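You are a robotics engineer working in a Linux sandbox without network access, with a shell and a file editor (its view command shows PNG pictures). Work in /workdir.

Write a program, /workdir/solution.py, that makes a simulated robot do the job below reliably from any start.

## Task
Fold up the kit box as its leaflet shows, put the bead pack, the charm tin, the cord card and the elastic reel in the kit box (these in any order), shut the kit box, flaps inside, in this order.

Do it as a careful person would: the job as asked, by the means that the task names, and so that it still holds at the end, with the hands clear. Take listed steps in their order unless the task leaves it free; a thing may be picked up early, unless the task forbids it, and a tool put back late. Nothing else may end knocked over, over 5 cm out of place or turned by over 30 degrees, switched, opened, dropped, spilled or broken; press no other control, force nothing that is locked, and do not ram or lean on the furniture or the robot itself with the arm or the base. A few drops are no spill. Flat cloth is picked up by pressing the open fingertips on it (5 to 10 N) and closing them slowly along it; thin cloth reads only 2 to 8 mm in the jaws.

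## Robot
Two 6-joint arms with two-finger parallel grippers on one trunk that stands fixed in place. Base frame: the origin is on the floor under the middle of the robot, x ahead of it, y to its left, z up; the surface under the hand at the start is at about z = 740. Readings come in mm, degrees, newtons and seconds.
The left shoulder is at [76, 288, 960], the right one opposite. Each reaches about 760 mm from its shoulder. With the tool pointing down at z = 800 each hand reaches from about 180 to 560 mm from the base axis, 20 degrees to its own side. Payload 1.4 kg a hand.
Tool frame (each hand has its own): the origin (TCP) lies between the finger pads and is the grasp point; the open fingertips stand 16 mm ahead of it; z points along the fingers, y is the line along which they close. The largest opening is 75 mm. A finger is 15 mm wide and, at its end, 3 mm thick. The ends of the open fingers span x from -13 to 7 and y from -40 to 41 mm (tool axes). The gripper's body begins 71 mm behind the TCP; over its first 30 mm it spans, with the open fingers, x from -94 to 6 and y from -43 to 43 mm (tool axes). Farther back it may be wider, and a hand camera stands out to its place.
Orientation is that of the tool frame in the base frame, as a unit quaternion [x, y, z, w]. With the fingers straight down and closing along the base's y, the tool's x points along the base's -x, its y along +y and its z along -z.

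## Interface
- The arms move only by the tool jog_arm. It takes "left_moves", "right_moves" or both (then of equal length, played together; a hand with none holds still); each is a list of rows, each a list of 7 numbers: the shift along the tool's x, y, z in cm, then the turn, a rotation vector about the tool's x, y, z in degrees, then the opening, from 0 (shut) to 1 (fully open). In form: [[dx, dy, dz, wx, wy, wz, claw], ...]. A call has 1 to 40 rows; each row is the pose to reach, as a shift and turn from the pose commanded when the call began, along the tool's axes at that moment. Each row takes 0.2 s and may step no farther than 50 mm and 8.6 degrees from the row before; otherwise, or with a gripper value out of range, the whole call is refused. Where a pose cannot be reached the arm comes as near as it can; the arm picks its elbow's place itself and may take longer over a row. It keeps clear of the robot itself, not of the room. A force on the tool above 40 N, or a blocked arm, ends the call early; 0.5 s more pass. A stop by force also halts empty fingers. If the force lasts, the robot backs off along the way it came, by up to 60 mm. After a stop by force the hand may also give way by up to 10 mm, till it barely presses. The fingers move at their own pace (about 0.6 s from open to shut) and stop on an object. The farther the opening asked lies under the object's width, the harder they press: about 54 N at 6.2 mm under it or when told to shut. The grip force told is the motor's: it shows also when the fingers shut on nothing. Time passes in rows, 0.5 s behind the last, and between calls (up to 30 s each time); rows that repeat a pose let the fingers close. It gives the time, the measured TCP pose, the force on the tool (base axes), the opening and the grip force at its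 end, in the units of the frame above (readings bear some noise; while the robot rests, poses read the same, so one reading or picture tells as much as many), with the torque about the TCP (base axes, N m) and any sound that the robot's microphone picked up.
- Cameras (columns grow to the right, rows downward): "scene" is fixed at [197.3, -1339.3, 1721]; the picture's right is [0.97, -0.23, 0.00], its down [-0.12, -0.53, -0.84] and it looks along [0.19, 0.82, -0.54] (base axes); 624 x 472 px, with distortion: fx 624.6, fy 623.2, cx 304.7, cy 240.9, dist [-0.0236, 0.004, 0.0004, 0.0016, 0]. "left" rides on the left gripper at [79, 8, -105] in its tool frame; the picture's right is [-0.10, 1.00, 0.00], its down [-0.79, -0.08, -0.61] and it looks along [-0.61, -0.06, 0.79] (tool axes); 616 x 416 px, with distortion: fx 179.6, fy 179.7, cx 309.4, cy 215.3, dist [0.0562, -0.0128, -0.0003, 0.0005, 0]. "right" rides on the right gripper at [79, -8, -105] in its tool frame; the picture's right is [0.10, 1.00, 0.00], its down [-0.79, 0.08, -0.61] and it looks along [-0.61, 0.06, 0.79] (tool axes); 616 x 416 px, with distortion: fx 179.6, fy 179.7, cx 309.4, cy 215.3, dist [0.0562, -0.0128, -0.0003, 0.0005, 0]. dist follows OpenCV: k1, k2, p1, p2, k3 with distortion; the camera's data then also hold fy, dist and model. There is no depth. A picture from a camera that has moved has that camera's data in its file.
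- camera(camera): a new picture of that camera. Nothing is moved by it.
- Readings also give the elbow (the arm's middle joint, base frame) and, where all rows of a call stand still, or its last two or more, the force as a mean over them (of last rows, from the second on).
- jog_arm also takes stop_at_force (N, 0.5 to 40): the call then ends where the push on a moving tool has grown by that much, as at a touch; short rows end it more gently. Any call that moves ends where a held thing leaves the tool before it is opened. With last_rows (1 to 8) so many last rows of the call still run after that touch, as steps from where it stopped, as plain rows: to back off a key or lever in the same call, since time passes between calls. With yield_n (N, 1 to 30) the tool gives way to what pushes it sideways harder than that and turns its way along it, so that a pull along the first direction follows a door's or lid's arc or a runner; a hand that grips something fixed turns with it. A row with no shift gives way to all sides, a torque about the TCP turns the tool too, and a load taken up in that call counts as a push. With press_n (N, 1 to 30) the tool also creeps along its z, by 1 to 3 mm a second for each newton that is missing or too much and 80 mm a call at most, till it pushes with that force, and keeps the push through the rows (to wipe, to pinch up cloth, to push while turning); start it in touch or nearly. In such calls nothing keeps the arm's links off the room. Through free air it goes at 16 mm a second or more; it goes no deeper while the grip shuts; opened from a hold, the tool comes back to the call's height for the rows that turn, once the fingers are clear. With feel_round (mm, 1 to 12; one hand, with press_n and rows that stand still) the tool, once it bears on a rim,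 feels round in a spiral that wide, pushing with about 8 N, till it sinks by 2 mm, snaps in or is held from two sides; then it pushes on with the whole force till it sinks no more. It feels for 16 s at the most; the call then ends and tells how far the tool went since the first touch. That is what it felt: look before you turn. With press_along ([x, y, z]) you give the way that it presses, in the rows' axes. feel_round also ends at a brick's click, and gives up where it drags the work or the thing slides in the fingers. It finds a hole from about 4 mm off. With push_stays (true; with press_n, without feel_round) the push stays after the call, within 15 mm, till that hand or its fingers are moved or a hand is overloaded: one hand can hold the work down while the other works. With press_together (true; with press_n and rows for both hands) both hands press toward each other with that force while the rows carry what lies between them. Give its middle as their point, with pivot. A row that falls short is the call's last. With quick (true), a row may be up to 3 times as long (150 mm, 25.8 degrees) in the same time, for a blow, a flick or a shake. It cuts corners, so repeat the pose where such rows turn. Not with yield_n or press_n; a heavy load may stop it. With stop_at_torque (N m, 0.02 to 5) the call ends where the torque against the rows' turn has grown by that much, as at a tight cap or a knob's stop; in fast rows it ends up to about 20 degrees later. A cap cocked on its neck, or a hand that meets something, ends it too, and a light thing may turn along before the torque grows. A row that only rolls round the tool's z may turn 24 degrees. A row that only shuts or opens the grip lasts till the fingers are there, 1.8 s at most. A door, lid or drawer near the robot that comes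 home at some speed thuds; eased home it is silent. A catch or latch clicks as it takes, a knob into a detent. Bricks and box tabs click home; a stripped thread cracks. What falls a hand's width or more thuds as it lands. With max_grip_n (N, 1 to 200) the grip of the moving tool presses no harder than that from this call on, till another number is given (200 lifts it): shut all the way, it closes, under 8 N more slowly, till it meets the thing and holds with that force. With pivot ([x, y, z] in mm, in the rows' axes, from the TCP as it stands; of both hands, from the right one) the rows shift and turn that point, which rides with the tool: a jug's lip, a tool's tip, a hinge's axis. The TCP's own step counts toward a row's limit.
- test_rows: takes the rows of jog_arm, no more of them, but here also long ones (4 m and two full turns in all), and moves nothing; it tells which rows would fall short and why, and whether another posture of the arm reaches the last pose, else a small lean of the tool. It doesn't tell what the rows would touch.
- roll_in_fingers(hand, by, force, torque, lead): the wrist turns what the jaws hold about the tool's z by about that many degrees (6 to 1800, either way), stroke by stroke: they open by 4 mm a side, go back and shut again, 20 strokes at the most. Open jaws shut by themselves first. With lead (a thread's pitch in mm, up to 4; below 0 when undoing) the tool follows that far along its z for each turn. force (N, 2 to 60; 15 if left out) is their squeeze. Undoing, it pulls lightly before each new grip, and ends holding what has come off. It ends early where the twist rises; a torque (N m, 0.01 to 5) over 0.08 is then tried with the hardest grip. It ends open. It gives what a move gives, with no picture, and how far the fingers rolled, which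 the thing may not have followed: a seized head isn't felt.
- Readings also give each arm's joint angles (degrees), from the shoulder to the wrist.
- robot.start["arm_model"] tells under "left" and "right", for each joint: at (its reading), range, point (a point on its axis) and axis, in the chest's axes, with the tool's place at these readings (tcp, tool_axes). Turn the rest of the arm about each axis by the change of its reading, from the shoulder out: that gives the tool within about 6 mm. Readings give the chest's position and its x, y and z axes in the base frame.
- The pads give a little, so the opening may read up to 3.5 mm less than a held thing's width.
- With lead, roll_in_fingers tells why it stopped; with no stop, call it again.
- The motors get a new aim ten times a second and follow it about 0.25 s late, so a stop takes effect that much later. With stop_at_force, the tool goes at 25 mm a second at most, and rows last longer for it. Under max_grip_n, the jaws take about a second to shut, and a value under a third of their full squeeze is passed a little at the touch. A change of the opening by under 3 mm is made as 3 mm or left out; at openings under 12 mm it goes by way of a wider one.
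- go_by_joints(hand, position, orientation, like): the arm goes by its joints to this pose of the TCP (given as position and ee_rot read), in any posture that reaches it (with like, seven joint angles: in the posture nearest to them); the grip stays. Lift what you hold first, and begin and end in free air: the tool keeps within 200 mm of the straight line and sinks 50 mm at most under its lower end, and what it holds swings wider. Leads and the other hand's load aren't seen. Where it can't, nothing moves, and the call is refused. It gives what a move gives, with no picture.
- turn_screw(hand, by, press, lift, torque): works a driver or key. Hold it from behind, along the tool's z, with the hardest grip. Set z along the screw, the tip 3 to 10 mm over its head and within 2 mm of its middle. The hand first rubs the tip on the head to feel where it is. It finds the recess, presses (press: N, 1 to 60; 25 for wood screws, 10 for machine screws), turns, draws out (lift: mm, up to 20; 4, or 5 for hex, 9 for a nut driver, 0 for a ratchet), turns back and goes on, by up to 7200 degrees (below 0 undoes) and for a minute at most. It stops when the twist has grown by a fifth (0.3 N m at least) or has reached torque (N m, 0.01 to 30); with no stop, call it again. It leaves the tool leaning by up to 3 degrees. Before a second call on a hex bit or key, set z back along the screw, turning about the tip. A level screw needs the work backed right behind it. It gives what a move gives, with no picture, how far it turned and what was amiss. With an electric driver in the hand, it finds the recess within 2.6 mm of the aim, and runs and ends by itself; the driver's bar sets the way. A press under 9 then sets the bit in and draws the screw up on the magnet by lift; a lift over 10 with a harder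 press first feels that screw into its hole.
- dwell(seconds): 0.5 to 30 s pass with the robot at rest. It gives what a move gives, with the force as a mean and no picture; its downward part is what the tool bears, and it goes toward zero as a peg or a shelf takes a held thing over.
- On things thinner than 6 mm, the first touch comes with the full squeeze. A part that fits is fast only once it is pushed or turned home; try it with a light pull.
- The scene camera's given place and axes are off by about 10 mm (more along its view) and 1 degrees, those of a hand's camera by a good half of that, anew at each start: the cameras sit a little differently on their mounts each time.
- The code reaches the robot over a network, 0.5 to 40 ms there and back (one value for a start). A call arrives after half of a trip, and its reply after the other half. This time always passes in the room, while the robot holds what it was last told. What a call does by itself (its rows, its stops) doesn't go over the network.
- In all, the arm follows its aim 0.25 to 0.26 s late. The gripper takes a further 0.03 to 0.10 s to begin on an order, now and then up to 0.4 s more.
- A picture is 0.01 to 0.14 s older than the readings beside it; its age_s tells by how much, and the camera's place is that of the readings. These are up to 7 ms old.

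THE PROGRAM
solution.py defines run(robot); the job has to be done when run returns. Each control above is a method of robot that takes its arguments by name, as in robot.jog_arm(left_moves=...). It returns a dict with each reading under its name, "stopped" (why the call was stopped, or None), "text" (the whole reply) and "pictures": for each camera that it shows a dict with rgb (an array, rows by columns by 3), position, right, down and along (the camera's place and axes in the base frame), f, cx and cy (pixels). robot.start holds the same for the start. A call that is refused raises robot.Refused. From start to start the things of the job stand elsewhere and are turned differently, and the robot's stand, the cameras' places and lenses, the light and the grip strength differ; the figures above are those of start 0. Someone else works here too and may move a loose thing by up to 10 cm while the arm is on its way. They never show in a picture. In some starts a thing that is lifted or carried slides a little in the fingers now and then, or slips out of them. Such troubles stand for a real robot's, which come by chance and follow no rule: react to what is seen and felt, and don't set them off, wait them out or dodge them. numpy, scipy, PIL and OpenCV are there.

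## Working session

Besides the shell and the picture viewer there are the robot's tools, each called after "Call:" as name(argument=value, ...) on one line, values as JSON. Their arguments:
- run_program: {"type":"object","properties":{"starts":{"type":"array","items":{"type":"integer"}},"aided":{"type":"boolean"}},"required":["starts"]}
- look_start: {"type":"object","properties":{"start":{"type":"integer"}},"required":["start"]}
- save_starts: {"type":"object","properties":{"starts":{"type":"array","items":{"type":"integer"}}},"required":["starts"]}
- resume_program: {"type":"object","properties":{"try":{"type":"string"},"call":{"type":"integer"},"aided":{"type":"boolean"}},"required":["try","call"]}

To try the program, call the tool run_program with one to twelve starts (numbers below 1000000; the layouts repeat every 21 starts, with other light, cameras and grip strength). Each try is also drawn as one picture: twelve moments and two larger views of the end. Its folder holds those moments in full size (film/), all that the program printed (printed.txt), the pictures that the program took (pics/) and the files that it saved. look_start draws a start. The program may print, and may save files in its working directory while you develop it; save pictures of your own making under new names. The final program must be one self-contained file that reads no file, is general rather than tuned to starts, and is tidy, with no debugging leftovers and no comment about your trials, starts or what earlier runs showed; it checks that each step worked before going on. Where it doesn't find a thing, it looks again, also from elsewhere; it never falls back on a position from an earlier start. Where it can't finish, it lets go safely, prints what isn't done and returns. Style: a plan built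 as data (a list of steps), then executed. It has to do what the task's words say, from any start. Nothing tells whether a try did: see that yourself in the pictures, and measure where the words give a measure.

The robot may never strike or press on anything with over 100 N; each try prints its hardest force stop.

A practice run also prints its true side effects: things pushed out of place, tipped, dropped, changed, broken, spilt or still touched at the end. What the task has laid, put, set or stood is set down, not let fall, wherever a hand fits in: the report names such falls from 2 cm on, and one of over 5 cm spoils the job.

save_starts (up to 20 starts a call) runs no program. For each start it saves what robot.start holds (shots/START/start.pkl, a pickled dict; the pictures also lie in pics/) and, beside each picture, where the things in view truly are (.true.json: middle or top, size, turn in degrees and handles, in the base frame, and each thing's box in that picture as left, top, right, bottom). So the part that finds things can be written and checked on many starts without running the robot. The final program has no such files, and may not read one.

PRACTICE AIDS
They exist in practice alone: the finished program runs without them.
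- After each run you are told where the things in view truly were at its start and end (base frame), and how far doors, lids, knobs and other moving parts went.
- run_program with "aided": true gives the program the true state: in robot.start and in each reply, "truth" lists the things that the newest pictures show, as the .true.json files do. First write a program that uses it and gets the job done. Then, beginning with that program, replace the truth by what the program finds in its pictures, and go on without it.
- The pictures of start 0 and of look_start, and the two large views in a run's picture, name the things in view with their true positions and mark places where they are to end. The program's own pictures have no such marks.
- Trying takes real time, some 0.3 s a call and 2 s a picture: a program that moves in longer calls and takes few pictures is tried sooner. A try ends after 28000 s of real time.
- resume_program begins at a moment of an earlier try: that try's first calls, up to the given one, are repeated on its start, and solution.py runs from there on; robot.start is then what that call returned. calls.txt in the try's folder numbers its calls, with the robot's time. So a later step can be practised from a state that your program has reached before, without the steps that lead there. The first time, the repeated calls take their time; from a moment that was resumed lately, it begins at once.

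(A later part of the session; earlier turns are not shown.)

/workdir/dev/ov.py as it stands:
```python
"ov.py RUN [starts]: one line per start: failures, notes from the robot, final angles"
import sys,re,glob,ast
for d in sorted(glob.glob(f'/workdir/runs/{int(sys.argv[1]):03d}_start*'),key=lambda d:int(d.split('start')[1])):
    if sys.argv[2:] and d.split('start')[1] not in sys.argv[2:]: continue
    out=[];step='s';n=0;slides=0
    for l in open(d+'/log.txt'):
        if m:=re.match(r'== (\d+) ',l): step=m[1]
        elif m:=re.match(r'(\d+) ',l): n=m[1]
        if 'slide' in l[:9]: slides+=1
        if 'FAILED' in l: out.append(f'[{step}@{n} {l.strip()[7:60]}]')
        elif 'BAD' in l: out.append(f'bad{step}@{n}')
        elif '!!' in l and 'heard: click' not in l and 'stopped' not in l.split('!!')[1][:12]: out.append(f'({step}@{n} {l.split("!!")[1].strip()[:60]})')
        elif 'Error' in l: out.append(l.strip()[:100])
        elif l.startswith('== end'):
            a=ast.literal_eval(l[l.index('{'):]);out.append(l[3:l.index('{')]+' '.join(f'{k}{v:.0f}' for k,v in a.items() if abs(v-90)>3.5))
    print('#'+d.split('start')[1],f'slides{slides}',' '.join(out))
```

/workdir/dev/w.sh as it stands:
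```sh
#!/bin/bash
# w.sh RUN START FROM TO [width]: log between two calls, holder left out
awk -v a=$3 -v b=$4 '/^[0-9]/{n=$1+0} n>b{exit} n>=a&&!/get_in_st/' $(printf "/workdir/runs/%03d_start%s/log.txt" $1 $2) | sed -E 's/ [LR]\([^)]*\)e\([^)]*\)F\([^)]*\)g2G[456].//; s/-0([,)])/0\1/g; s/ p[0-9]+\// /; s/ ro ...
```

```bash
cd /workdir && sed -n 1,300p src/i_*.py
```

```text
# ---------------------------------------------------------------- the steps

class Step:
    """A step has a title, the angles at which it leaves creases, the angles to try when looking how they stand,
    teams of hands that can do it, and a way to perform it."""
    title, result, ranges, known_teams = "", {}, {}, None

    def card(self, done=False, without=(), also=None):
        """Points on the card as it stands before or after this step, with some creases bent otherwise."""
        angles = {name: angle for step in PLAN[:PLAN.index(self) + done] for name, angle in step.result.items()}
        return card_points({**angles, **(also or {})}, without)

    def teams(self, job):
        self.known_teams = self.known_teams or self.find_teams()
        return self.known_teams


class FoldUp(Step):
    """Bend a flat panel so far that it springs back to where it belongs.

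    One finger presses the card onto the table, the other grips the panel's edge, and a roll of the hand takes the
    edge up.  Each such stroke leaves the panel steeper, till the jaws can shut and so fold it over.
    """
    LEVEL, ROLL, PRESS, DEEPEST = -2.3, 27.0, 21.0, 42.0

    def __init__(self, name, bend, rest, short, alongs):
        self.name, self.bend, self.rest, self.short, self.alongs = name, bend, rest, short, alongs
        self.title, self.result, self.width = f"fold up the {name}", {name: rest}, PANELS[name].width
        self.ranges = {name: np.arange(0, rest + 25, 3)}
        self.push = -self.PRESS * Z - 3 * PANELS[name].outward

    def find_teams(self):
        first, last = self.inside(0), self.inside(90)
        keys = [(first, self.LEVEL, OPENING), (first, self.ROLL, OPENING), (last, self.ROLL, 10)]
        return [(part,) for hand in HANDS for part in clear_of(self.card(without=[self.name]), parts(
            hand, partial(astride, self.name), keys, self.alongs, (14, 22, 7), (1, -1), gap=OPENING, push=self.push))]

    def inside(self, angle, spare=5.0):
        """How far inside the crease the inner finger stands, so that the outer one clears a panel at this angle."""
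        return min(OPENING - spare - self.width * cos(angle), self.DEEPEST)

    def opening(self, inside, roll, angle):
        """The opening at which the outer finger touches the panel: at its edge first, later on its face."""
        if angle < 90 + roll:
            return inside * cos(roll) + self.width * cos(angle - roll)
        return (inside * sin(angle) + HALF_CARD * (1 + cos(angle))) / sin(angle - roll)

    def stroke(self, arms, part, begin, inside):
        """Take the panel on from an angle; gives the angle to which it was to be bent."""
        hand, flat = part.hand, begin < 10
        at, push, start = partial(part.stroke, inside), {hand: self.push}, self.LEVEL * flat

        def lifted(roll):
            slope = sin(begin - start) + inside * (sin(roll) - sin(start)) / self.width
            return roll + np.degrees(np.arcsin(min(slope, 0.95)))

        def grip(roll, squeeze, **options):
            gap = self.opening(inside, roll, lifted(roll))
            told = max(gap - 12, self.opening(inside, roll, roll + 78), last)
            arms.go({hand: at(roll, gap)}, push, {hand: told}, degrees=2, max_grip_n=squeeze, **options)

        closing = lifted(self.ROLL) > self.ROLL + 55
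        end = self.bend if closing else lifted(self.ROLL)
        last = self.opening(inside, self.ROLL, end) - (1 if closing else 7)
        arms.go({hand: shift(z=8) @ at(start, OPENING)})
        arms.go({hand: shift(z=-1) @ at(start, OPENING)}, {hand: -1.5 * Z}, mm=4, hold=1)
        arms.go({hand: at(start, OPENING)}, {hand: -self.PRESS * Z})
        before = np.inf
        while arms.gap(hand) < before - 1.5:
            before = arms.gap(hand)
            grip(start, 13, hold=2)
        grip(13, 13 if flat else 12)
        grip(self.ROLL, 13 if flat else 8)
        if closing:
            arms.go({hand: at(self.ROLL, last)}, push, {hand: last}, mm=2.5, hold=2, gradually=True, max_grip_n=13)
            arms.wait(12 if end > 140 else 0.5)
        arms.go({hand: at(self.ROLL, arms.gap(hand))}, {hand: -8 * Z})
        arms.go({hand: at(self.ROLL, OPENING)}, {hand: -4 * Z}, {hand: OPENING}, mm=12, gradually=True, max_grip_n=200)
        return end

    def perform(self, job, part):
        arms, tracker, above = job.arms, job.tracker, part.stroke(self.inside(0), 0, OPENING)
        job.approach({part.hand: above}, gap={part.hand: OPENING})
        spare = 5.0
        while spare < 10:
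            begin = tracker.angles[self.name]
            end = self.stroke(arms, part, begin, self.inside(begin, spare))
            arms.go({part.hand: [shift(z=35) @ arms.aim(part.hand), shift(z=85) @ above]}, hold=1)
            job.measure({self.name: np.arange(max(begin - 9, 0), max(0.6 * end, begin) + 12, 3)}, mm=8)
            if tracker.angles[self.name] > self.rest - self.short:
                return
            spare += 2.5 * (tracker.angles[self.name] < begin + 4)
        raise Failed(f"it stands at {tracker.angles[self.name]:.0f} degrees")


class FoldEar(Step):
    """Swing an ear in past its place, so that it springs back to lie along the wall."""

    def __init__(self, hand, end):
        self.hand, self.name, self.side = hand, f"{hand} {end} ear", f"{hand} side"
        self.title, self.result = f"fold in the {self.name}", {self.name: 88}
        self.ranges = {self.side: np.arange(58, 97, 4), self.name: np.arange(-8, 121, 6)}

    def with_holders(self, workers):
        spots = [(-SIGN[self.hand] * x, 0) for x in (35, 15)]
        return pairs(clear_of(self.card(without=[self.name]), workers, -3),
                     clear_of(self.card(done=True), holders(OTHER[self.hand], spots, OUTWARD[OTHER[self.hand]])))

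    def check(self, job):
        job.tracker.expect_angles(self.result)
        angles = job.review(self.ranges)
        if angles[self.name] < 68:
            raise Failed(f"it stands at {angles[self.name]:.0f} degrees")


class FoldBackEar(FoldEar):
    def __init__(self, hand):
        super().__init__(hand, "back")

    def find_teams(self):
        keys = [(-45, 45), (25,), (90,), (165,)]
        return self.with_holders(parts(self.hand, partial(at_back_ear, self.hand), keys, (50, 25, 75, 0), (0, 18)))

    def perform(self, job, worker, holder):
        arms, hand, stroke = job.arms, self.hand, worker.stroke
        job.approach({hand: stroke(-45, 45), holder.hand: holder.stroke()})
        job.hold(holder, 11)
        arms.go({hand: stroke(-45, 45)})
        for begin, end in ((-20, 25), (25, 80), (80, 140), (140, 165)):
            push = 1.2 * np.array([-SIGN[hand] * cos(end), -sin(end), 0])
            arms.go({hand: [stroke(angle) for angle in np.linspace(begin, end, 6)[1:]]}, push={hand: push}, mm=10)
        arms.go({hand: [stroke(angle) for angle in (140, 115, 90, 70)]}, mm=15)
        self.check(job)


class FoldFrontEar(FoldEar):
    def __init__(self, hand):
        super().__init__(hand, "front")

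    def find_teams(self):
        keys = [(-5,), (90,), (170,)]
        return self.with_holders(parts(self.hand, partial(on_front_ear, self.hand), keys, (10, 25, 40), (10, 24), gap=6))

    def perform(self, job, worker, holder):
        arms, hand, stroke = job.arms, self.hand, worker.stroke
        begin = job.tracker.angles[self.name] - 5
        job.approach({hand: stroke(begin), holder.hand: holder.stroke()}, gap={hand: 42})
        job.hold(holder, 11)
        arms.go({hand: stroke(begin)})
        arms.go({hand: stroke(begin + 15)}, gap={hand: 22})
        arms.go({hand: stroke(begin + 35)}, gap={hand: 6}, hold=3)
        arms.go({hand: [stroke(angle) for angle in np.linspace(begin + 45, 170, 14)]}, mm=10, degrees=8, hold=2)
        arms.go({hand: [stroke(angle) for angle in (160, 140, 120, 100, 88)]}, gap={hand: 12}, degrees=8)
        self.check(job)


class LockFront(Step):
    """Raise the front wall, roll the inner wall over the ears and press its tabs into their slots."""
    title, result = "raise and lock the front wall", {"front wall": 90, "wall top": 81, "inner wall": 98}
    ranges = {"front wall": np.arange(0, 91, 6), "wall top": (0, 28, 54, 80), "inner wall": np.arange(0, 99, 14)}
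    TILT = about(np.array([0.0, 260.0, 0.0]), X, -5.5)

    def find_teams(self):
        keys, teams = [(-8,), (12,), (90,), (150,), (200,), (250,)], []
        for hand, s in SIGN.items():
            workers = parts(hand, at_front, keys, (-s, s), s * np.array([10, -15, 35, -35]), (25, 12, 38))
            grips = parts(OTHER[hand], on_side, [()], (OTHER[hand], hand), (90, 270), (15, 28), (42, 30), push=-9 * Z)
            teams += pairs(workers, grips, 25)
        return teams

    def get_under(self, arms, worker, holder):
        """Tip the front off the table and slide the other hand's fingers under it."""
        wedge, grip = worker.stroke(12), holder.stroke()
        wedge = shift(z=8 - tip_of(wedge)[2]) @ wedge
        arms.go({holder.hand: self.TILT @ grip, worker.hand: shift(y=-32, z=40) @ wedge})
        arms.go({worker.hand: shift(y=-28) @ wedge})
        arms.go({worker.hand: wedge}, mm=8)
        arms.go({holder.hand: grip, worker.hand: wedge}, {holder.hand: (0, -2, -2), worker.hand: (0, 2, 2)}, mm=5, hold=2)

    @staticmethod
    def upright(worker, y, z):
        side, along, pitch = worker.stroke.args
        return reach((along, y, z), turn(Y, side * pitch) @ attitude(270, 0, 0, side))

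    @staticmethod
    def take_up(job, worker, wall, curl):
        """Raise a front that is curled already with the outer finger, while the inner one comes over its end."""
        hand, panel, stage = worker.hand, PANELS["front wall"], 90 + curl
        path = [about(panel.hinge, panel.axis, angle - 90) @ worker.stroke(stage) for angle in np.linspace(wall, 90, 6)]
        job.arms.go({hand: shift(z=30) @ path[0] @ shift(z=-60)}, gap={hand: front_gap(stage) + 16})
        job.arms.go({hand: [path[0] @ shift(z=-50), path[0]]}, mm=15)
        job.braced(hand, path, 3 * Y, gap={hand: front_gap(stage)}, mm=6, gradually=True)
        return stage

    def roll(self, job, worker, begin, between):
        """Push the front up and over.  Where the inner wall lands on an ear, shutting the jaws levers it past."""
        hand, stroke = worker.hand, worker.stroke
        for _ in range(3):
            contact = partial(front_contact, stroke.args[1])
            stage = job.follow(hand, stroke, contact, front_force, begin, 250, front_gap, between)
            if stage > 235:
                return
            if stage < 165:
                break
            begin = 185
            job.braced(hand, self.upright(worker, -57, 36), -5 * Z, gap={hand: 17}, mm=4, hold=3)
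            job.braced(hand, stroke(begin), np.zeros(3), gap={hand: front_gap(begin)}, mm=5, hold=1, gradually=True)
        raise Failed("the inner wall does not go over")

    def draw_in(self, arms, worker):
        """Squeeze the walls together low down, where the tabs do not jam on the floor.

        Sliding down them with a light grip then draws the tabs into their slots.
        """
        hand, at = worker.hand, partial(self.upright, worker)
        for force in (4, 8, 12):
            arms.go({hand: at(-53, 5)}, {hand: -force * Z}, {hand: 32}, mm=4, hold=2, max_grip_n=200)
            arms.go({hand: at(-61, 6)}, gap={hand: 0}, mm=2.5, hold=3, gradually=True)
            if arms.gap(hand) < 12:
                break
        else:
            raise Failed("the inner wall jams on the floor")
        arms.go({hand: at(-61, 6)}, gap={hand: 17}, hold=1)
        arms.go({hand: at(-61, 19)}, mm=6)
        arms.go({hand: at(-61, 19)}, gap={hand: 0}, hold=5, max_grip_n=11)
        arms.go({hand: at(-61, 4)}, {hand: -17 * Z}, mm=3, hold=3)
        arms.go({hand: at(-61, 4)}, {hand: -12 * Z}, hold=2, max_grip_n=200)
        arms.go({hand: at(-61, 6)}, gap={hand: 30}, hold=3)
        arms.go({hand: at(-61, 62)})

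    def press_home(self, job, worker):
        """Press on the wall's top till the tabs click."""
        arms, hand, at = job.arms, worker.hand, partial(self.upright, worker)
        for y in (-60, -57, -63):
            arms.go({hand: shift(z=62 - arms.tip(hand)[2]) @ arms.pose(hand)})
            arms.go({hand: at(y, 58)}, gap={hand: 0}, hold=3)
            job.steer({hand: at(y, 51)}, 2)
            level = arms.push(hand) * (1, 1, 0)
            for force in (2, 6, 12, 17):
                arms.go({hand: at(y, 46)}, {hand: level - force * Z}, hold=2)
                if "click" in arms.heard and force > 2:
                    return
                if arms.tip(hand)[2] < 35:
                    break

    def perform(self, job, worker, holder):
        arms, angles, grip = job.arms, job.tracker.angles, holder.stroke()
        wall, curl = angles["front wall"], angles["wall top"] + angles["inner wall"]

        def keep_up():
            """The box goes with the hand that pinches it."""
            held = arms.frame @ arms.pose(holder.hand) @ inverse(grip)
            yaw = bearing(*held[:2, 0])
            corner = apply(held, tip_of(grip)) - turn(Z, yaw) @ tip_of(grip)
            job.tracker.expect_place((*corner[:2], yaw))
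            arms.frame = on_table(job.tracker.place)

        if "click" not in arms.heard:
            job.approach({holder.hand: grip, worker.hand: worker.stroke(-8)}, gap={holder.hand: 48})
            job.pinch(holder)
            if curl < 35:
                self.get_under(arms, worker, holder)
            arms.go({holder.hand: grip}, {holder.hand: -13 * Z})
            keep_up()
            if wall + curl < 240:
                self.roll(job, worker, 12 if curl < 35 else self.take_up(job, worker, wall, curl), keep_up)
            else:
                arms.go({worker.hand: [self.upright(worker, -54, z) for z in (80, 30)]}, gap={worker.hand: 42}, mm=15)
            self.draw_in(arms, worker)
            self.press_home(job, worker)
            job.ease(*HANDS)
            arms.go({holder.hand: arms.aim(holder.hand)}, gap={holder.hand: 24}, hold=2)
        job.tracker.expect_angles({**self.result, **{f"{h} {n}": 90 for h in HANDS for n in ("side", "front ear")}})
        if "click" not in arms.heard:
            raise Failed("the tabs did not click")
        job.review({})


class RaiseLid(Step):
    """Lift the lid by its flap, so that it stays far enough off the table for a hand to get behind it."""
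    title, result, SLOPE = "raise the lid", {"back wall": 37, "lid": 3}, 88
    ranges = {"back wall": np.arange(0, 57, 4), "lid": np.arange(-4, 33, 4)}

    def find_teams(self):
        workers = parts("left", on_flap, [(0,), (45,), (self.SLOPE,)], (12, 0, 25), (1,), gap=34)
        upright = np.vstack([self.card(), self.card(also={"back wall": 80, "lid": 15})])
        spots = parts("right", pressing, [()], [(0, 0), (0, 15)], (270, 235, 300), (32, 20), (15, 32), (-1,),
                      push=-10 * Z)
        return pairs(workers, clear_of(upright, spots))

    def perform(self, job, worker, holder):
        arms, hand = job.arms, worker.hand
        stroke = partial(worker.stroke, flap=job.tracker.angles["flap"])
        begin = job.tracker.angles["back wall"] + job.tracker.angles["lid"]

        def contact(slope):
            return tip_of(stroke(slope)), unit(tip_of(stroke(slope + 2)) - tip_of(stroke(slope - 2)))

        job.approach({hand: stroke(begin, out=45), holder.hand: holder.stroke()}, gap={hand: 34})
        job.hold(holder, 12)
```

```bash
cd /workdir && sed -n 300,540p src/i_*.py; cat dev/wrap.py dev/b.py dev/ed.py
```

```text
        job.hold(holder, 12)
        arms.go({hand: stroke(begin, out=45)})
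        arms.go({hand: stroke(begin)}, mm=12)
        job.grip(hand, stroke(begin), "flap")
        job.follow(hand, stroke, contact, lambda slope: 2.0, begin, self.SLOPE, step=15)
        arms.wait(5)
        job.braced(hand, [stroke(slope) for slope in (75, 60, 45)], np.zeros(3), mm=20)
        arms.go({hand: stroke(45)}, gap={hand: 40}, hold=2)
        arms.go({hand: stroke(45, out=50)})
        job.tracker.expect_angles(self.result)
        angles = job.review(self.ranges)
        if angles["back wall"] + angles["lid"] < 27:
            raise Failed("it lies too low")


class Pack(Step):
    """Take a good from where it lies and set it down on the box's floor."""

    def __init__(self, name):
        self.name, self.good, self.title = name, GOODS[name], f"put the {name} in the box"

    def span(self, camera):
        """The good's size along the jaws, with the camera at a bearing from its length."""
        return self.good.length if camera % 180 else self.good.width

    def obstacles(self):
        """Points on the card and on the goods that are packed before this one."""
        points = [self.card()]
        for good in (step.good for step in PLAN[:PLAN.index(self)] if isinstance(step, Pack)):
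            top = patch(np.subtract(good.slot, 40), np.add(good.slot, 40), 4, 3 + good.height - TABLE)
            points.append(top[good.distance(top, (*good.slot, 0), good.length) < 0])
        return np.vstack(points)

    def best_pick(self, job, hand, camera, pitch):
        """The best grasp that can end with this attitude in the box, and its margin."""
        place, span = job.table.goods[self.name], self.span(camera)
        points = apply(inverse(on_table(place)) @ on_table(job.tracker.place), self.obstacles())
        cameras = camera + np.arange(0, 360, 20 if self.good.round else 180)
        rated = [(None, -np.inf)]
        for play in (24, 10):
            picks = parts(hand, grasp, [((0, 0), job.table.foot(place))], cameras, [pitch], gap=min(span + play, OPENING))
            rated += [(pick, job.planner.margin(pick, on_table([place]), self.name)[0] + pick.cost - 4 * (play < 24))
                      for pick in clear_of(points[norm(points) < 250], picks, 0)]
        return max(rated, key=lambda pair: pair[1])

    def teams(self, job):
        if self.name not in job.table.goods:
            self.find(job)
        teams, points = [], self.obstacles()
        for hand, camera in itertools.product(("right", "left"), (180, 270, 0, 90)):
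            drops = parts(hand, grasp, [(self.good.slot, 3.0)], [camera], (21, 12, 30, 38), gap=self.span(camera) + 6)
            for drop in clear_of(points, drops, 0):
                drop.cost += np.clip(7 - self.best_pick(job, hand, *drop.stroke.args)[1], 0, 50)
                drop.cost += (self.span(camera) > 50) + 2 * (hand == "left")
                teams.append((drop,))
        return teams

    def find(self, job):
        if not any(job.spot(self.name, job.view(views)) for views in SURVEY):
            raise Failed("it is not to be seen")

    def over(self, job, pick, place, height):
        return inverse(job.arms.frame) @ on_table(place) @ pick.stroke((0, 0), job.table.foot(place) + height)

    @staticmethod
    def headway(job, T, least):
        """How high a hand has to go between a pose and the box's floor; the lid may be in between."""
        return least if tip_of(T)[1] < 60 else job.headroom()

    def take(self, job, pick):
        """Look at the good on the way down, feel how high it stands, and shut the fingers on it."""
        arms, goods, hand, name = job.arms, job.table.goods, pick.hand, self.name
        first = goods[name]

        def over(height):
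            return self.over(job, pick, goods[name], height)

        def go_down(height, gap):
            if norm(goods[name][:2] - first[:2]) > 35:
                raise Failed("it has been moved")
            arms.go({hand: over(height)}, gap={hand: gap}, mm=15, hold=1)

        high = self.headway(job, over(0), 95)
        arms.rise(hand, height=max(high, self.headway(job, arms.pose(hand), 100)))
        arms.rise(OTHER[hand], height=job.headroom())
        arms.travel({hand: over(high), OTHER[hand]: None}, gap={hand: OPENING})
        arms.go({hand: over(85)})
        pictures = [arms.picture(hand)]
        if not (job.spot(name, pictures, first) or job.spot(name, pictures)):
            del goods[name]
            raise Failed("it is gone")
        go_down(42, OPENING)
        if job.spot(name, closer := [arms.picture(hand)], goods[name]):
            pictures = closer
        go_down(20, pick.gap)
        arms.go({hand: over(-9)}, {hand: -1.5 * Z}, mm=6, hold=1)
        higher = arms.tip(hand)[2] - job.table.foot(goods[name]) - HALF_CARD
        if higher > 12:
            raise Failed("a finger stands on something")
        job.spot(name, pictures, goods[name], higher)
        arms.go({hand: over(higher)}, mm=5, hold=1)
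        arms.go({hand: over(higher)}, gap={hand: 0.0}, hold=6, max_grip_n=16)
        return goods.pop(name)

    @staticmethod
    def set_down(arms, hand, T):
        arms.go({hand: shift(z=6) @ T}, mm=12)
        arms.go({hand: shift(z=-2) @ T}, push={hand: -1.5 * Z}, mm=3, hold=1)
        held = arms.gap(hand)
        arms.go({hand: arms.pose(hand)}, gap={hand: held + 9}, hold=3, max_grip_n=200)
        arms.rise(hand, height=100)
        return held

    def perform(self, job, drop):
        arms, hand, (camera, pitch) = job.arms, drop.hand, drop.stroke.args

        def check(gap):
            if abs(gap - self.span(camera)) > 7:
                raise Failed("it is not between the fingers")

        pick = self.best_pick(job, hand, camera, pitch)[0]
        if pick is None:
            raise Failed("there is no room for the fingers")
        source = self.take(job, pick)
        check(arms.gap(hand))
        try:
            high = self.headway(job, arms.pose(hand), 62)
            arms.go({hand: self.over(job, pick, source, high - BOARD.height)}, mm=20)
            check(arms.gap(hand))
            arms.travel({hand: drop.stroke(self.good.slot, high), OTHER[hand]: None})
            check(arms.gap(hand))
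            job.look_again(hand)
            arms.go({hand: drop.stroke(self.good.slot, 52)}, mm=10, hold=1)
            check(self.set_down(arms, hand, drop.stroke(self.good.slot, 3)))
        except Failed:
            if arms.laden(hand):
                arms.rise(hand, height=job.headroom())
                arms.travel({hand: self.over(job, pick, source, 64)})
                self.set_down(arms, hand, self.over(job, pick, source, 0))
            raise


class Shut(Step):
    """Push the lid over, steer its flap behind the front wall with a finger, and press it down."""
    title, result = "shut the box", {"back wall": 90, "lid": 90, "flap": 90}
    ranges = {"back wall": np.arange(26, 95, 4), "lid": np.arange(0, 101, 4)}
    RADIUS = 60.0

    def find_teams(self):
        pushers = parts("left", on_lid, [(37, 3, self.RADIUS, 60, 20), (90, 40, self.RADIUS, 40),
                                         (90, 65, self.RADIUS, 35), (90, 90, self.RADIUS, 35)], (15, 28, 0), (1,))
        guides = parts("right", before_box, [(-45, 43, 60), (-45, 43, 60), (-96, 59, 13), (-50, 51, 13)], (20, 30, 10), (-1,))
        return pairs(pushers, guides)

    def perform(self, job, pusher, guide):
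        arms, front = job.arms, guide.stroke
        wall, lid = (job.tracker.angles[name] for name in ("back wall", "lid"))

        def stroke(raised, off=0.0):
            back = min(raised - lid, 91)
            return pusher.stroke(back, raised - back, self.RADIUS, np.interp(raised, [45, 140], [60, 35]), off)

        def contact(raised):
            return tip_of(stroke(raised)), unit(tip_of(stroke(raised + 4)) - tip_of(stroke(raised - 4)))

        behind = stroke(wall + lid, 14)
        job.approach({"left": shift(y=85) @ behind, "right": front(-45, 43, 60)})
        arms.go({"left": shift(y=70, z=25) @ behind, "right": front(-45, 52, 60)})
        arms.go({"right": front(-45, 43, 60)}, push={"right": (0, 1, -12)}, mm=5, hold=2)
        arms.go({"left": behind}, mm=15)
        job.follow("left", stroke, contact, lambda raised: 2.0, wall + lid, 153, step=15)
        arms.go({"left": stroke(154), "right": front(-45, 48, 60)}, push={"left": (0, -1.2, -2.5)})
        job.steer({"left": stroke(154), "right": front(-47, 54, 60)}, 2)
        arms.go({"right": [front(-75, 60, 60), front(-100, 64, 45), front(-98, 59, 13)]}, mm=12, push={"right": arms.push("right")})
        job.steer({"left": stroke(159), "right": front(-94, 59, 13)}, 2)
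        for y, z in ((-78, 59), (-72, 56), (-66, 53), (-60, 51), (-55, 50)):
            job.steer({"left": stroke(158), "right": front(y, z, 13)})
        for _ in range(6):
            job.steer({"left": stroke(158), "right": front(-50, 51, 13)})
            if arms.tip("right")[1] > -53:
                break
        height = max(arms.tip("left")[2], tip_of(stroke(158))[2])
        for raised in (162, 166, 169, 170, 170, 170):
            job.steer({"left": stroke(raised), "right": front(-51, 51, 13)})
            if arms.tip("left")[2] < height - 7:
                break
        arms.go({"right": front(-80, 56, 13)}, mm=10)
        arms.go({"left": stroke(176)}, push={"left": (0, -2, -4)}, mm=4)
        job.steer({"left": stroke(179)}, 3)
        job.ease("left")
        job.tracker.expect_angles(self.result)
        angles = job.review(self.ranges)
        if angles["back wall"] + angles["lid"] < 170:
            raise Failed("the lid stands open")


PLAN = [
    FoldUp("left side", 160, 85, 12, (0, 25, -25)), FoldUp("right side", 160, 85, 12, (0, 25, -25)),
    FoldBackEar("left"), FoldFrontEar("left"), FoldBackEar("right"), FoldFrontEar("right"),
    LockFront(),
    FoldUp("flap", 106, 48, 7, (0, 35, -35)),
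    FoldUp("left wing", 167, 100, 12, (0, -12, 12)), FoldUp("right wing", 167, 100, 12, (0, -12, 12)),
    RaiseLid(),
    Pack("bead pack"), Pack("cord card"), Pack("charm tin"), Pack("elastic reel"),
    Shut(),
]
ATTEMPTS = 4


def attempt(job, steps):
    """Do the first of these steps; if it fails, look how things stand and try again, in another way if there is one."""
    team = ()
    for tried in range(ATTEMPTS):
        try:
            if tried:
                job.let_go()
                job.review(steps[0].ranges)
            team = job.make_ready(steps)
            return steps[0].perform(job, *team)
        except Failed as trouble:
            print(f"{steps[0].title}: {trouble}")
            for part in team:
                part.cost += 1.5
    raise Failed(f"{ATTEMPTS} tries did not do it")


def run(robot):
    job, todo = Job(robot), list(PLAN)
    try:
        job.survey()
        while todo:
            attempt(job, todo)
            todo.pop(0)
    except Failed as trouble:
        print(f"Giving up: {trouble}. Not done: {'; '.join(step.title for step in todo)}.")
    try:
        job.let_go()
    except Failed as trouble:
        print(f"The hands may not be clear: {trouble}.")


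# ================================================================ development wrapper
import pickle, sys, time, traceback
np.set_printoptions(precision=0, suppress=True, linewidth=200)
LOG = open("log.txt", "w", buffering=1)
SHORT = {"left side": "LS", "right side": "RS", "left front ear": "lfe", "right front ear": "rfe", "left back ear": "lbe",
         "right back ear": "rbe", "front wall": "fw", "wall top": "wt", "inner wall": "iw", "back wall": "bw", "lid": "lid",
         "lid flap": "flap", "flap": "flap", "left lid wing": "lw", "right lid wing": "rw", "left wing": "lw", "right wing": "rw"}


def log(*a):
    print(*a, file=LOG)


def vec(v):
    return ",".join(f"{x:.0f}" for x in np.asarray(v, float) + 0.0).replace("-0,", "0,")


class Spy:
    def __init__(s, robot):
        s.robot, s.start, s.Refused, s.n, s.job = robot, robot.start, robot.Refused, 0, None
        s.things, s.ang, s.shown, s.ref, s.clock = {}, {}, {}, None, 0
        s.see(robot.start)

    def see(s, r):
        for t in r.get("truth", []):
            s.things[t["name"]] = t
            if "now" in t and t["name"][8:] in SHORT:
                s.ang[SHORT[t["name"][8:]]] = t["now"]

    def truebox(s):
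        t = s.things.get("kit box")
        return t and pose(turn(Z, t["yaw"]), t["centre"])

    def __getattr__(s, name):
        def call(**k):
            r = getattr(s.robot, name)(**k)
            s.n += 1
            s.see(r)
            s.clock = r.get("clock", s.clock)
            if name != "camera":
                s.note(name, k, r)
                if "leant" in r["text"] and s.n > getattr(s.__class__, "leant", 0) + 15:
                    s.__class__.leant = s.n
                    for c in ("scene", "left", "right"):
                        s.robot.camera(camera=c); s.n += 1
                    log(f"   pics@{s.n}", vec(r["left_joint angles"]), vec(r["right_joint angles"]))
            return r
        return call

    def note(s, name, k, r):
        a = s.job.arms
        st = [f for f in traceback.extract_stack() if f.name not in ("call", "note", "send", "run", "go", "braced", "attempt", "spied", "<lambda>")]
        who = "/".join(f.name[:9] + (str(f.lineno) if f.name == "perform" else "") for f in st[-2:])
        old, a.reply = a.reply, r
        txt = ""
        for h in HANDS:
            if h + "_moves" in k or norm(a.arm[h].push) > 0:
                e = a.tip(h) - tip_of(a.aim(h))
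                txt += f" {h[0].upper()}({vec(a.tip(h))})e({vec(e)})" + (f"F({vec(a.push(h))})" if norm(a.arm[h].push) > 0.1 else "") + (f"g{a.gap(h):.0f}" if a.gap(h) > 1 else "") + (f"G{r[h + '_grasp_force']:.0f}" if a.gap(h) > 1 and r[h + "_grasp_force"] > 1 else "")
                if norm(np.array(r[h + "_wrist_force"])) > 32: txt += f"W{norm(np.array(r[h + '_wrist_force'])):.0f}"
        d = hands_apart(a.pose("left"), a.pose("right"))
        a.reply = old
        if d < 8:
            txt += f" CLOSE{d:.0f}"
        for n, v in s.ang.items():
            if abs(v - s.shown.get(n, 0)) > 1.5:
                txt += f" {n}={v:.0f}"
                s.shown[n] = v
        for n in ("beige goods board", *GOODS):
            if n in s.things:
                c = np.array(s.things[n]["centre"][:2]); was = s.shown.setdefault(n, c)
                if norm(c - was) > 4 and (n == "beige goods board" or not any(a.laden(h) for h in HANDS)):
                    txt += f" MOVED {n[-5:]}({vec(c - was)})"; s.shown[n] = c
        B = s.truebox()
        if B is not None and s.ref is not None:
            D = inverse(a.frame) @ s.ref @ B
            dy = bearing(*D[:2, 0])
            if norm(D[:3, 3]) > 2.5 or abs(dy) > 1.5 or s.things["kit box"].get("tilt", 0) > 1:
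                txt += f" box({vec(D[:3, 3])};{dy:.0f};t{s.things['kit box'].get('tilt', 0):.0f})"
        extra = [l for l in r["text"].split("\n") if l and not l.startswith(("left_", "right_", "chest", "clock", "left joints", "right joints", "stops so far"))]
        log(f"{s.n} {who.replace('spied_att/', '').replace('perform', 'p')}{txt}", *(["!!", " ".join(extra).replace("out of reach, approached as far as the arm can","OOR")[:260]] if extra else []))


def plain(job, spy, index):
    arms = {k: v for k, v in job.arms.__dict__.items() if k not in ("robot", "tracker", "arm", "reply")}
    return pickle.dumps(dict(tracker=job.tracker.__dict__, table=job.table.__dict__, arms=arms, arm={h: a.__dict__ for h, a in job.arms.arm.items()},
                             reply={k: v for k, v in job.arms.reply.items() if k not in ("pictures", "arm_model")},
                             job={k: v for k, v in job.__dict__.items() if k not in ("tracker", "arms", "table", "planner")},
                             spy={k: v for k, v in spy.__dict__.items() if k not in ("robot", "start", "Refused", "job")}, index=index))


def restored(spy, state):
    S = pickle.loads(state)
    def make(cls, d):
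        o = cls.__new__(cls); o.__dict__.update(d); return o
    job = make(Job, S["job"])
    job.tracker, job.table = make(Tracker, S["tracker"]), make(Table, S["table"])
    job.arms = make(Arms, {**S["arms"], "robot": spy, "tracker": job.tracker, "reply": S["reply"], "arm": {h: make(Arm, d) for h, d in S["arm"].items()}})
    job.planner = Planner(job.tracker, job.table)
    spy.__dict__.update(S["spy"])
    return job, S["index"]


def after(cls, name, then):
    inner = getattr(cls, name)
    def spied(self, *a, **k):
        r = inner(self, *a, **k)
        then(self, r, *a, **k)
        return r
    setattr(cls, name, spied)


real_run = run


def run(robot):
    spy, states, t0 = Spy(robot), {}, time.time()

    def snap(job, step):
        states[spy.n] = plain(job, spy, PLAN.index(step))
        pickle.dump(states, open("state.pkl", "wb"))

    def looked(job, ok, pictures, *a, **k):
        t, B, txt = job.tracker, spy.truebox(), ""
        if ok and B is not None:
            if spy.ref is not None:
                D = inverse(job.arms.frame) @ spy.ref @ B
                txt = f"off({vec(D[:3, 3])};{bearing(*D[:2, 0]):.1f})"
            spy.ref = job.arms.frame @ inverse(B)
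        log(f"   look@{spy.n} {'ok' if ok else 'BAD'} n{len(pictures)} fit{vec(t.last_fit)} place({vec(t.place)}) {txt}")

    def measured(job, angles, *scans):
        log("   measured", " ".join(f"{SHORT[n]}={v:.0f}" + (f"({spy.ang[SHORT[n]]:.0f})" if SHORT[n] in spy.ang else "") for n, v in angles.items() if abs(v) > 3 or abs(spy.ang.get(SHORT[n], 0)) > 3))

    def scanned(job, r, ranges, **k):
        log("   scanned", " ".join(f"{SHORT[n]}={r[n]:.0f}({spy.ang.get(SHORT[n], -99):.0f})" for n in ranges))

    after(Job, "measure", scanned)

    def ready(job, team, steps):
        log(f"   team@{spy.n}", [(p.hand[0], [a if isinstance(a, str) else np.round(a).astype(int).tolist() for a in p.stroke.args]) for p in team], f"margin {job.planner.choose([team])[1]:.0f}")
        snap(job, steps[0])

    def spotted(job, place, name, *a, **k):
        t = spy.things.get(name)
        log(f"   spot {name}", vec(job.table.goods[name]) if place else None, f"true {vec([*apply(spy.ref, t['centre'])[:2], t['yaw'] + bearing(*spy.ref[:2, 0])])}" if t and spy.ref is not None else "")

    after(Job, "take_in", looked); after(Job, "make_ready", ready); after(Job, "spot", spotted)
    after(Planner, "leg", lambda p, r, grips, path: log("   slide", vec(r[1][0]), "->", vec(r[1][-1]), "of", vec(path[-1]), [q.stroke.args for q in r[0]]))
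    inner_attempt, inner_init, inner_failed = attempt, Job.__init__, Failed.__init__

    def spied_attempt(job, steps):
        log(f"== {PLAN.index(steps[0])} {steps[0].title} @{spy.n} {spy.clock:.0f}s real {time.time() - t0:.0f}s")
        snap(job, steps[0])
        if PLAN.index(steps[0]) >= STOP:
            raise KeyboardInterrupt
        return inner_attempt(job, steps)

    def init(job, robot):
        spy.job = job
        if STATE:
            other, index = restored(spy, STATE)
            job.__dict__.update(other.__dict__)
            job.survey = lambda: None
            global SKIP
            SKIP = index
        else:
            inner_init(job, robot)

    def failed(e, *a):
        inner_failed(e, *a)
        log("   FAILED", *a)

    Job.__init__, Failed.__init__ = init, failed
    globals()["attempt"] = lambda job, steps: PLAN.index(steps[0]) < SKIP or (job.__dict__.pop("survey", 0), spied_attempt(job, steps))
    globals()["print"] = lambda *a, file=None, _p=__builtins__["print"] if isinstance(__builtins__, dict) else __builtins__.print: _p(*a, file=file) if file else _p(str(a[0])[:110])
    try:
        real_run(spy)
    except KeyboardInterrupt:
        pass
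    except Exception:
        log(traceback.format_exc())
        print(traceback.format_exc()[-400:])
    log(f"== end @{spy.n} {spy.clock:.0f}s real {time.time() - t0:.0f}s", spy.ang)


SKIP = 0
"b.py [stop=N] [tries=N] [from=RUN:START:CALL] [patch=file]: build solution.py with the dev wrapper"
import sys,glob,pickle
o=dict(a.split('=') for a in sys.argv[1:])
src=''.join(open(f).read() for f in sorted(glob.glob('/workdir/src/*.py')))
if 'patch' in o: src+='\n\n'+open('/workdir/dev/'+o['patch']).read()
st=None
if 'from' in o:
    r,s,c=map(int,o['from'].split(':'));S=pickle.load(open(f'/workdir/runs/{r:03d}_start{s}/state.pkl','rb'));st=S[c]
src+=open('/workdir/dev/wrap.py').read()+f"STOP={o.get('stop',99)}\nSTATE={st!r}\n"+(f"ATTEMPTS={o['tries']}\n" if 'tries' in o else '')
open('/workdir/solution.py','w').write(src)
def sub(f,a,b,n=1):
    s=open('/workdir/src/'+f).read(); assert s.count(a)>=1,(f,a); open('/workdir/src/'+f,'w').write(s.replace(a,b) if n==0 else s.replace(a,b,n))
def between(f,a,b,new):
    s=open('/workdir/src/'+f).read(); i=s.index(a); j=s.index(b,i); open('/workdir/src/'+f,'w').write(s[:i]+new+s[j:])
```

```bash
cd /workdir && python3 dev/ov.py 73; for s in 106 108 109 110 111 117 118 121 122 124; do echo "-- $s"; awk '/^== 6 /,/^== 7 /' runs/073_start$s/log.txt | grep -E "^==|team|FAILED|heard" | cut -c1-170; done
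```

```text
#106 slides5 bad12@443 end @527 790s real 2701s rw99 lid95 lw96 flap84
#108 slides6 bad4@177 [4@177 it stands at 28 degrees] (10@408 the right forearm leant on something, up to 4 N) (10@412 the right forearm leant on something, up to 4 N) [10@415 stopped in row 8 (right hand): the arm was blocked; t] (10@436 the right forearm leant on something, up to 5 N) [10@443 stopped in row 8 (right hand): the arm was blocked; t] bad11@487 bad11@487 bad11@487 bad11@487 bad11@487 bad14@548 bad14@548 bad14@548 bad14@548 bad14@548 end @601 914s real 3115s lw94 iw96 wt83 rw99
#109 slides3 [6@241 stopped in row 3 (left hand): the force on the tool p] [6@312 the tabs did not click] bad6@316 bad6@316 bad6@316 bad6@316 bad6@316 (6@341 the right forearm leant on something, up to 8 N) [6@370 stopped in row 2 (right hand): the arm was blocked; t] [6@406 stopped in row 2 (right hand): the force on the tool ] [6@406 4 tries did not do it] end @410 606s real 2286s lbe73 lw0 LS82 lfe86 bw-0 lid0 flap0 fw34 rw0 RS82 wt26 iw23 rfe84
#110 slides7 bad4@180 [4@180 it stands at 28 degrees] (10@438 the right forearm leant on something, up to 7 N) (10@442 the right forearm leant on something, up to 7 N) (10@443 the right forearm leant on something, up to 4 N) bad15@556 bad15@556 bad15@556 [15@556 the lid stands open] [15@598 the lid stands open] bad15@608 bad15@608 [15@639 the lid stands open] [15@682 the lid stands open] [15@682 4 tries did not do it] end @688 968s real 3619s wt86 bw18 rbe104 lbe104 lw96 lid80 rw98 flap52
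#111 slides10 bad4@174 [4@174 it stands at 22 degrees] [10@444 stopped in row 8 (right hand): the arm was blocked; t] [10@462 the flap is not between the fingers] bad11@510 bad11@510 bad11@510 bad11@510 bad11@510 (11@512 right hand OOR: row 1 (row 1: the arm would meet the other a) [11@514 a pose was out of reach] [11@542 stopped in row 22 (left hand): the arm was blocked (a] (11@570 right hand OOR: row 23 (row 23: the arm would meet the other) [11@572 a pose was out of reach] [11@601 stopped in row 22 (left hand): the arm was blocked (a] [11@607 4 tries did not do it] end @611 938s real 3275s iw99 wt80 bw12 lbe83 lid36 lw97 rw96 flap54
#117 slides0 bads@12 bads@12 bads@12 bads@12 [s@12 the blank is not to be seen] end @17 21s real 62s rfe-0 RS0 fw-0 wt-0 iw-0 rbe0 bw-0 lfe-0 LS0 rw0 lbe0
#118 slides5 [3@147 stopped in row 26 (right hand): the force on the tool] end @528 809s real 2879s lw98 lid96 flap84 rw96
#121 slides9 bads@12 [6@326 the tabs did not click] bad9@509 bad9@509 bad9@509 bad9@509 bad9@509 (11@612 right hand OOR: row 12 (row 12: the arm would meet the other) [11@614 a pose was out of reach] (11@641 right hand OOR: row 11 (row 11: the arm would meet the other) [11@643 a pose was out of reach] (11@670 right hand OOR: row 11 (row 11: the arm would meet the other) [11@672 a pose was out of reach] (11@699 right hand OOR: row 11 (row 11: the arm would meet the other) [11@701 a pose was out of reach] [11@707 4 tries did not do it] end @711 1036s real 3565s wt81 iw98 bw38 lid0 lw96 flap54
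#122 slides6 bad1@63 [2@141 stopped in row 2 (right hand): the arm was blocked (h] bad3@173 bad3@173 bad3@173 bad3@173 bad3@173 [13@488 it is not between the fingers] bad15@573 [15@573 the lid stands open] bad15@616 bad15@616 bad15@616 [15@616 the lid stands open] [15@660 the lid stands open] [15@704 the lid stands open] [15@704 4 tries did not do it] end @710 1015s real 3586s wt83 iw96 lbe104 bw30 lid80 rbe104 rw98 flap48
#124 slides4 bad11@456 bad11@456 bad11@456 bad11@456 bad11@456 [15@555 stopped in row 2 (right hand): the arm was blocked (h] bad15@560 bad15@560 bad15@560 bad15@560 bad15@560 end @600 874s real 2956s iw97 wt83 rw95 lw95 lid96 flap84
-- 106
== 6 raise and lock the front wall @203 302s real 915s
   team@212 [('r', [-1, 10, 25]), ('l', ['right', 90, 28, 42])] margin 10
244 p1866/draw_in L(97,30,18)e(-1,3,-1)F(0,3,-11)g2G52 R(10,-57,8)e(0,4,4)F(0,0,-14)g9G11 wt=82 iw=99 !! heard: click, click
== 7 fold up the flap @258 388s real 1284s
-- 108
== 6 raise and lock the front wall @224 351s real 1021s
   team@234 [('r', [-1, 10, 38]), ('l', ['right', 90, 15, 42])] margin 8
266 p1866/draw_in L(97,17,15)e(-2,4,-4)F(0,3,-12)g2G54 R(7,-61,9)e(-3,0,5)F(0,0,-13)g9G10 iw=100 wt=80 RS=89 !! heard: click, click
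== 7 fold up the flap @280 436s real 1441s
-- 109
== 6 raise and lock the front wall @205 316s real 942s
   team@214 [('r', [-1, 35, 25]), ('l', ['left', 90, 28, 42])] margin 10
   FAILED stopped in row 3 (left hand): the force on the tool passed its limit at 40 N (the readings are from after the stop); the commanded pose is now the measured one
   team@261 [('r', [-1, 10, 25]), ('l', ['right', 90, 28, 42])] margin 10
   FAILED the tabs did not click
   team@332 [('r', [-1, -15, 25]), ('l', ['right', 90, 15, 42])] margin 11
   FAILED stopped in row 2 (right hand): the arm was blocked; the commanded pose is now the measured one
   team@382 [('r', [-1, 10, 38]), ('l', ['right', 90, 28, 30])] margin 10
   FAILED stopped in row 2 (right hand): the force on the tool passed its limit at 40 N (the readings are from after the stop); the commanded pose is now the measured one
   FAILED 4 tries did not do it
== end @410 606s real 2286s {'lbe': 73.4, 'lw': 0.4, 'LS': 82.5, 'lfe': 86.0, 'bw': -0.0, 'lid': 0.0, 'flap': 0.0, 'fw': 34.1, 'rw': 0.4, 'rbe': 89.3, 'RS': 82.0, 'wt': 2
-- 110
== 6 raise and lock the front wall @233 348s real 1061s
   team@242 [('r', [-1, -15, 38]), ('l', ['right', 90, 15, 42])] margin 10
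273 p1866/draw_in L(98,18,16)e(2,5,-3)F(0,3,-13)g2G54 R(-18,-57,13)e(-3,4,9)F(0,0,-10)g9G10 iw=100 wt=81 !! heard: click, click
== 7 fold up the flap @287 431s real 1501s
-- 111
== 6 raise and lock the front wall @223 337s real 1022s
   team@233 [('l', [1, -35, 25]), ('r', ['right', 90, 28, 42])] margin 10
268 p1866/draw_in L(-32,-61,8)e(3,0,4)F(0,0,-17)g9G22 R(96,30,19)e(0,5,0)F(0,2,-10)g2G56 iw=100 wt=80 RS=90 box(2,-2,-1;-0;t0) !! heard: click, click
== 7 fold up the flap @282 423s real 1455s
-- 117
-- 118
== 6 raise and lock the front wall @211 323s real 1006s
   team@211 [('l', [1, -35, 25]), ('r', ['right', 90, 15, 42])] margin 6
243 p1866/draw_in L(-33,-58,3)e(2,3,-1)F(0,0,-17)g9G10 R(97,16,19)e(-1,3,0)F(0,3,-13)g2G60 wt=83 iw=97 box(3,-1,-1;0;t0) !! heard: click, click
== 7 fold up the flap @257 378s real 1287s
-- 121
== 6 raise and lock the front wall @256 374s real 1095s
   team@266 [('r', [-1, -35, 38]), ('l', ['right', 90, 15, 42])] margin 9
   FAILED the tabs did not click
   team@344 [('r', [-1, -35, 38]), ('l', ['right', 90, 15, 30])] margin 6
375 p1866/draw_in L(96,18,16)e(1,7,-3)F(0,3,-13)g2G56 R(-36,-57,8)e(-1,4,4)F(0,0,-11)g9G11 wt=80 iw=100 box(-2,2,-1;-2;t0) !! heard: click, click
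== 7 fold up the flap @389 556s real 2014s
-- 122
== 6 raise and lock the front wall @227 342s real 994s
   team@236 [('l', [1, -35, 25]), ('r', ['right', 90, 28, 42])] margin 10
287 p1867/press_hom L(-37,-57,48)e(-2,3,2)F(0,0,-12) R(96,31,18)e(1,4,-1)F(0,3,-11)g2G55 wt=81 iw=98 !! heard: click, click
== 7 fold up the flap @292 436s real 1465s
-- 124
== 6 raise and lock the front wall @195 281s real 843s
   team@204 [('r', [-1, -35, 25]), ('l', ['right', 90, 15, 42])] margin 10
235 p1866/draw_in L(97,18,15)e(-1,5,-4)F(0,3,-11)g2G58 R(-40,-58,5)e(-5,3,1)F(0,0,-13)g9G12 iw=100 wt=81 RS=90 !! heard: click, click
== 7 fold up the flap @249 367s real 1195s
```

```bash
cd /workdir && bash dev/w.sh 73 109 214 410 190
```

```text
215 approach/travel L(-97,28,105)e(-1,0,0)g48 R(34,-137,104)e(1,0,0)
   look@217 ok n2 fit86,103 place(424,154,11) off(-1,-5,0;0.2)
218 pinch L(-100,28,17)e(-3,0,-2)g48
219 pinch/grip L(-100,27,17)e(-3,-1,-2)g2G54 LS=90 box(-3,-1,0;0;t0)
220 get_under L(-99,32,41)e(-2,2,0)g2G54 R(31,-172,47)e(-1,0,-1) LS=86 box(-4,1,20;-1;t6)
221 get_under R(30,-169,8)e(-2,0,0) box(-4,2,20;-1;t6)
222 get_under R(32,-141,8)e(0,-1,0) box(-4,2,20;-1;t6)
223 get_under R(36,-135,15)e(3,5,7)F(0,2,2) LS=92 fw=12 wt=7 iw=6 box(-3,1,2;0;t1)
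224 p1860 R(36,-135,15)e(3,5,7)F(0,2,2) box(-3,1,2;0;t1)
225 f R(35,-136,24)e(2,2,2)F(0,1,2) fw=16 box(-2,-2,2;-0;t1)
226 f R(34,-128,43)e(2,0,-1)F(0,1,2) lfe=88 fw=28 box(-1,-1,3;0;t2)
227 f R(34,-117,57)e(1,-1,-3)F(0,2,2) fw=39 box(-1,-1,3;0;t2)
228 f R(36,-107,67)e(3,5,5)F(0,2,2)g22 fw=58 box(-1,0,3;1;t2)
229 f R(37,-95,70)e(2,2,2)F(0,2,1)g39 fw=73 box(-1,0,2;1;t2)
230 f R(39,-81,70)e(3,2,0)F(0,2,0)g44 lfe=89 fw=86 rfe=88
231 f R(39,-72,70)e(2,3,0)F(0,3,-1)g47 fw=91 wt=10 iw=8 rfe=92
232 f R(40,-64,70)e(2,1,4)F(0,4,-2)g47 lfe=99 wt=17 iw=13 rfe=93
233 f R(39,-58,66)e(1,2,4)F(0,4,-3)g47 lfe=108 wt=28 rfe=96
234 f R(38,-52,60)e(0,4,3)F(0,3,-5)g50 wt=41 rfe=99
235 f R(37,-49,58)e(1,2,6)F(0,2,-5)g47 wt=43 iw=19
236 f R(36,-45,47)e(0,4,-2)F(0,2,-7)g47 lfe=106 RS=84 wt=62
237 f R(33,-48,29)e(-1,-2,-11)F(0,-1,-7)g42 lfe=90 fw=88 RS=90 wt=98 rfe=91
238 f R(33,-61,19)e(0,-13,-8)F(0,-5,-7)g37G1 iw=56 rfe=90
239 f R(32,-56,22)e(0,-1,8)F(0,-6,-3)g23G4 box(-3,-5,0;-1;t0) !! stopped in row 3 (left hand): the force on the tool passed its limit at 40 N (the readings are from after the stop); the comm
   FAILED stopped in row 3 (left hand): the force on the tool passed its limit at 40 N (the readings are from after the stop); the commanded pose is now the measured one
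242 let_go L(-99,25,17)e(0,0,0)g19 R(33,-58,18)e(1,1,-1)g60 LS=84 lfe=86 fw=54 RS=82 wt=54 iw=30 rfe=84 box(-4,1,0;-1;t0)
243 let_go/rise L(-98,25,106)e(0,-1,2)g19 R(34,-57,110)e(1,1,6)g60 fw=51 box(-4,1,0;-1;t0)
   look@247 ok n2 fit74,98 place(420,156,10) off(-1,1,0;0.3)
248 view/rise L(-94,25,127)e(1,1,1)g19 R(36,-60,121)e(-2,-2,-4)g60
249 view/travel L(-27,81,174)e(-1,1,-1)g75 R(-121,-308,174)e(-2,2,-1)g75
   look@251 ok n2 fit96,121 place(419,155,11) off(1,1,0;-0.6)
252 view/travel L(53,25,125)e(-3,1,-1)g75 R(-18,-197,135)e(-1,-2,0)g75
   look@254 ok n2 fit46,50 place(419,156,10) off(0,-1,0;1.0)
255 view/travel L(-10,47,138)e(1,0,2)g75 R(-37,-274,126)e(0,0,0)g75
   look@257 ok n2 fit5,6 place(420,156,10) off(-1,0,0;-0.0)
258 view/travel L(10,12,135)e(-2,0,-1)g75 R(-71,-278,154)e(-2,0,-2)g75
   look@260 ok n2 fit10,17 place(420,156,10) off(0,-1,0;-0.2)
261 look/travel L(-96,23,125)e(0,-1,-1)g19 R(34,-57,124)e(-4,0,-1)g60
   scanned fw=54(51) wt=80(54) iw=0(30)
   team@261 [('r', [-1, 10, 25]), ('l', ['right', 90, 28, 42])] margin 10
262 approach/rise R(33,-57,120)e(-1,0,-6)g60
263 approach/travel L(97,28,124)e(0,0,-1)g48 R(7,-136,120)e(0,0,-5)
   look@265 ok n2 fit39,59 place(422,156,10) off(-2,0,0;-0.2)
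266 pinch L(101,28,18)e(-1,0,-1)g48
267 pinch/grip L(97,27,17)e(0,-1,-2)g2G51 RS=90 rfe=87
268 p1860
269 take_up R(-11,-126,107)e(2,-1,-1)g61
270 take_up R(12,-80,48)e(1,-1,-1)g61
271 take_up R(8,-47,59)e(-3,2,11)F(0,3,0)g46 lfe=88 fw=79 wt=49 iw=25 rfe=89 !! stopped in row 10 (right hand): the held thing left the tool; the commanded pose is now the measured one
274 take_up R(9,-39,58)e(-2,10,10)F(0,3,0)g46G1 fw=84
275 f R(8,-63,37)e(-2,-17,-5)F(0,0,-5)g42 lfe=86 fw=52 wt=58 iw=30 rfe=87
276 f R(-14,-75,5)e(-22,-27,-22)F(0,-2,-7)g38 fw=46 wt=54
277 f R(-10,-72,13)e(-17,-16,-1)F(0,-4,-4)g21G11 fw=61 wt=37 iw=26 !! stopped in row 3 (right hand): the held thing left the tool; the commanded pose is now the measured one
280 f R(-10,-73,10)e(-17,-18,-4)F(0,-4,-4)g22G5
281 draw_in R(-9,-73,6)e(-19,-20,1)F(0,0,-4)g32 fw=50 wt=48 iw=26
282 draw_in R(-2,-64,21)e(-12,-3,15)g4G14 lfe=89 fw=87 wt=2 iw=10 rfe=89
283 draw_in R(4,-66,19)e(-6,-5,13)g17 lfe=87 fw=76 wt=18 iw=21
284 draw_in R(4,-67,20)e(-6,-6,1)g17 fw=74 wt=20
285 draw_in R(4,-62,22)e(-6,-1,3)g3G12 lfe=89 fw=89 wt=-1 iw=8
286 draw_in R(5,-58,22)e(-5,3,18)F(0,0,-13)g3G11
287 draw_in R(5,-58,22)e(-5,3,18)F(0,0,-12)g3G11
288 draw_in R(10,-68,15)e(0,-7,9)g30 lfe=86 fw=60 wt=27 iw=19
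289 draw_in R(11,-69,57)e(1,-8,-5)g30 fw=56 rfe=88
290 press_hom R(10,-72,60)e(0,-3,-2)g30 fw=54
291 press_hom R(9,-78,60)e(-1,-18,2)g2G54 fw=60 wt=21 iw=13
292 press_hom/steer R(9,-78,60)e(-1,-18,9)F(0,2,0)g2G53
293 press_hom/steer R(10,-77,60)e(0,-17,9)F(0,4,-2)g2G54
294 press_hom R(10,-78,59)e(0,-18,13)F(0,4,-2)g2G54 fw=59
295 press_hom R(9,-77,60)e(-1,-17,14)F(0,4,-6)g2G54 wt=23 iw=14 box(1,2,-1;-0;t0)
296 press_hom R(5,-95,22)e(-5,-35,-24)F(0,4,-12)g2G54 fw=-0 wt=60 iw=39 rfe=84 box(0,5,-1;-2;t0)
```

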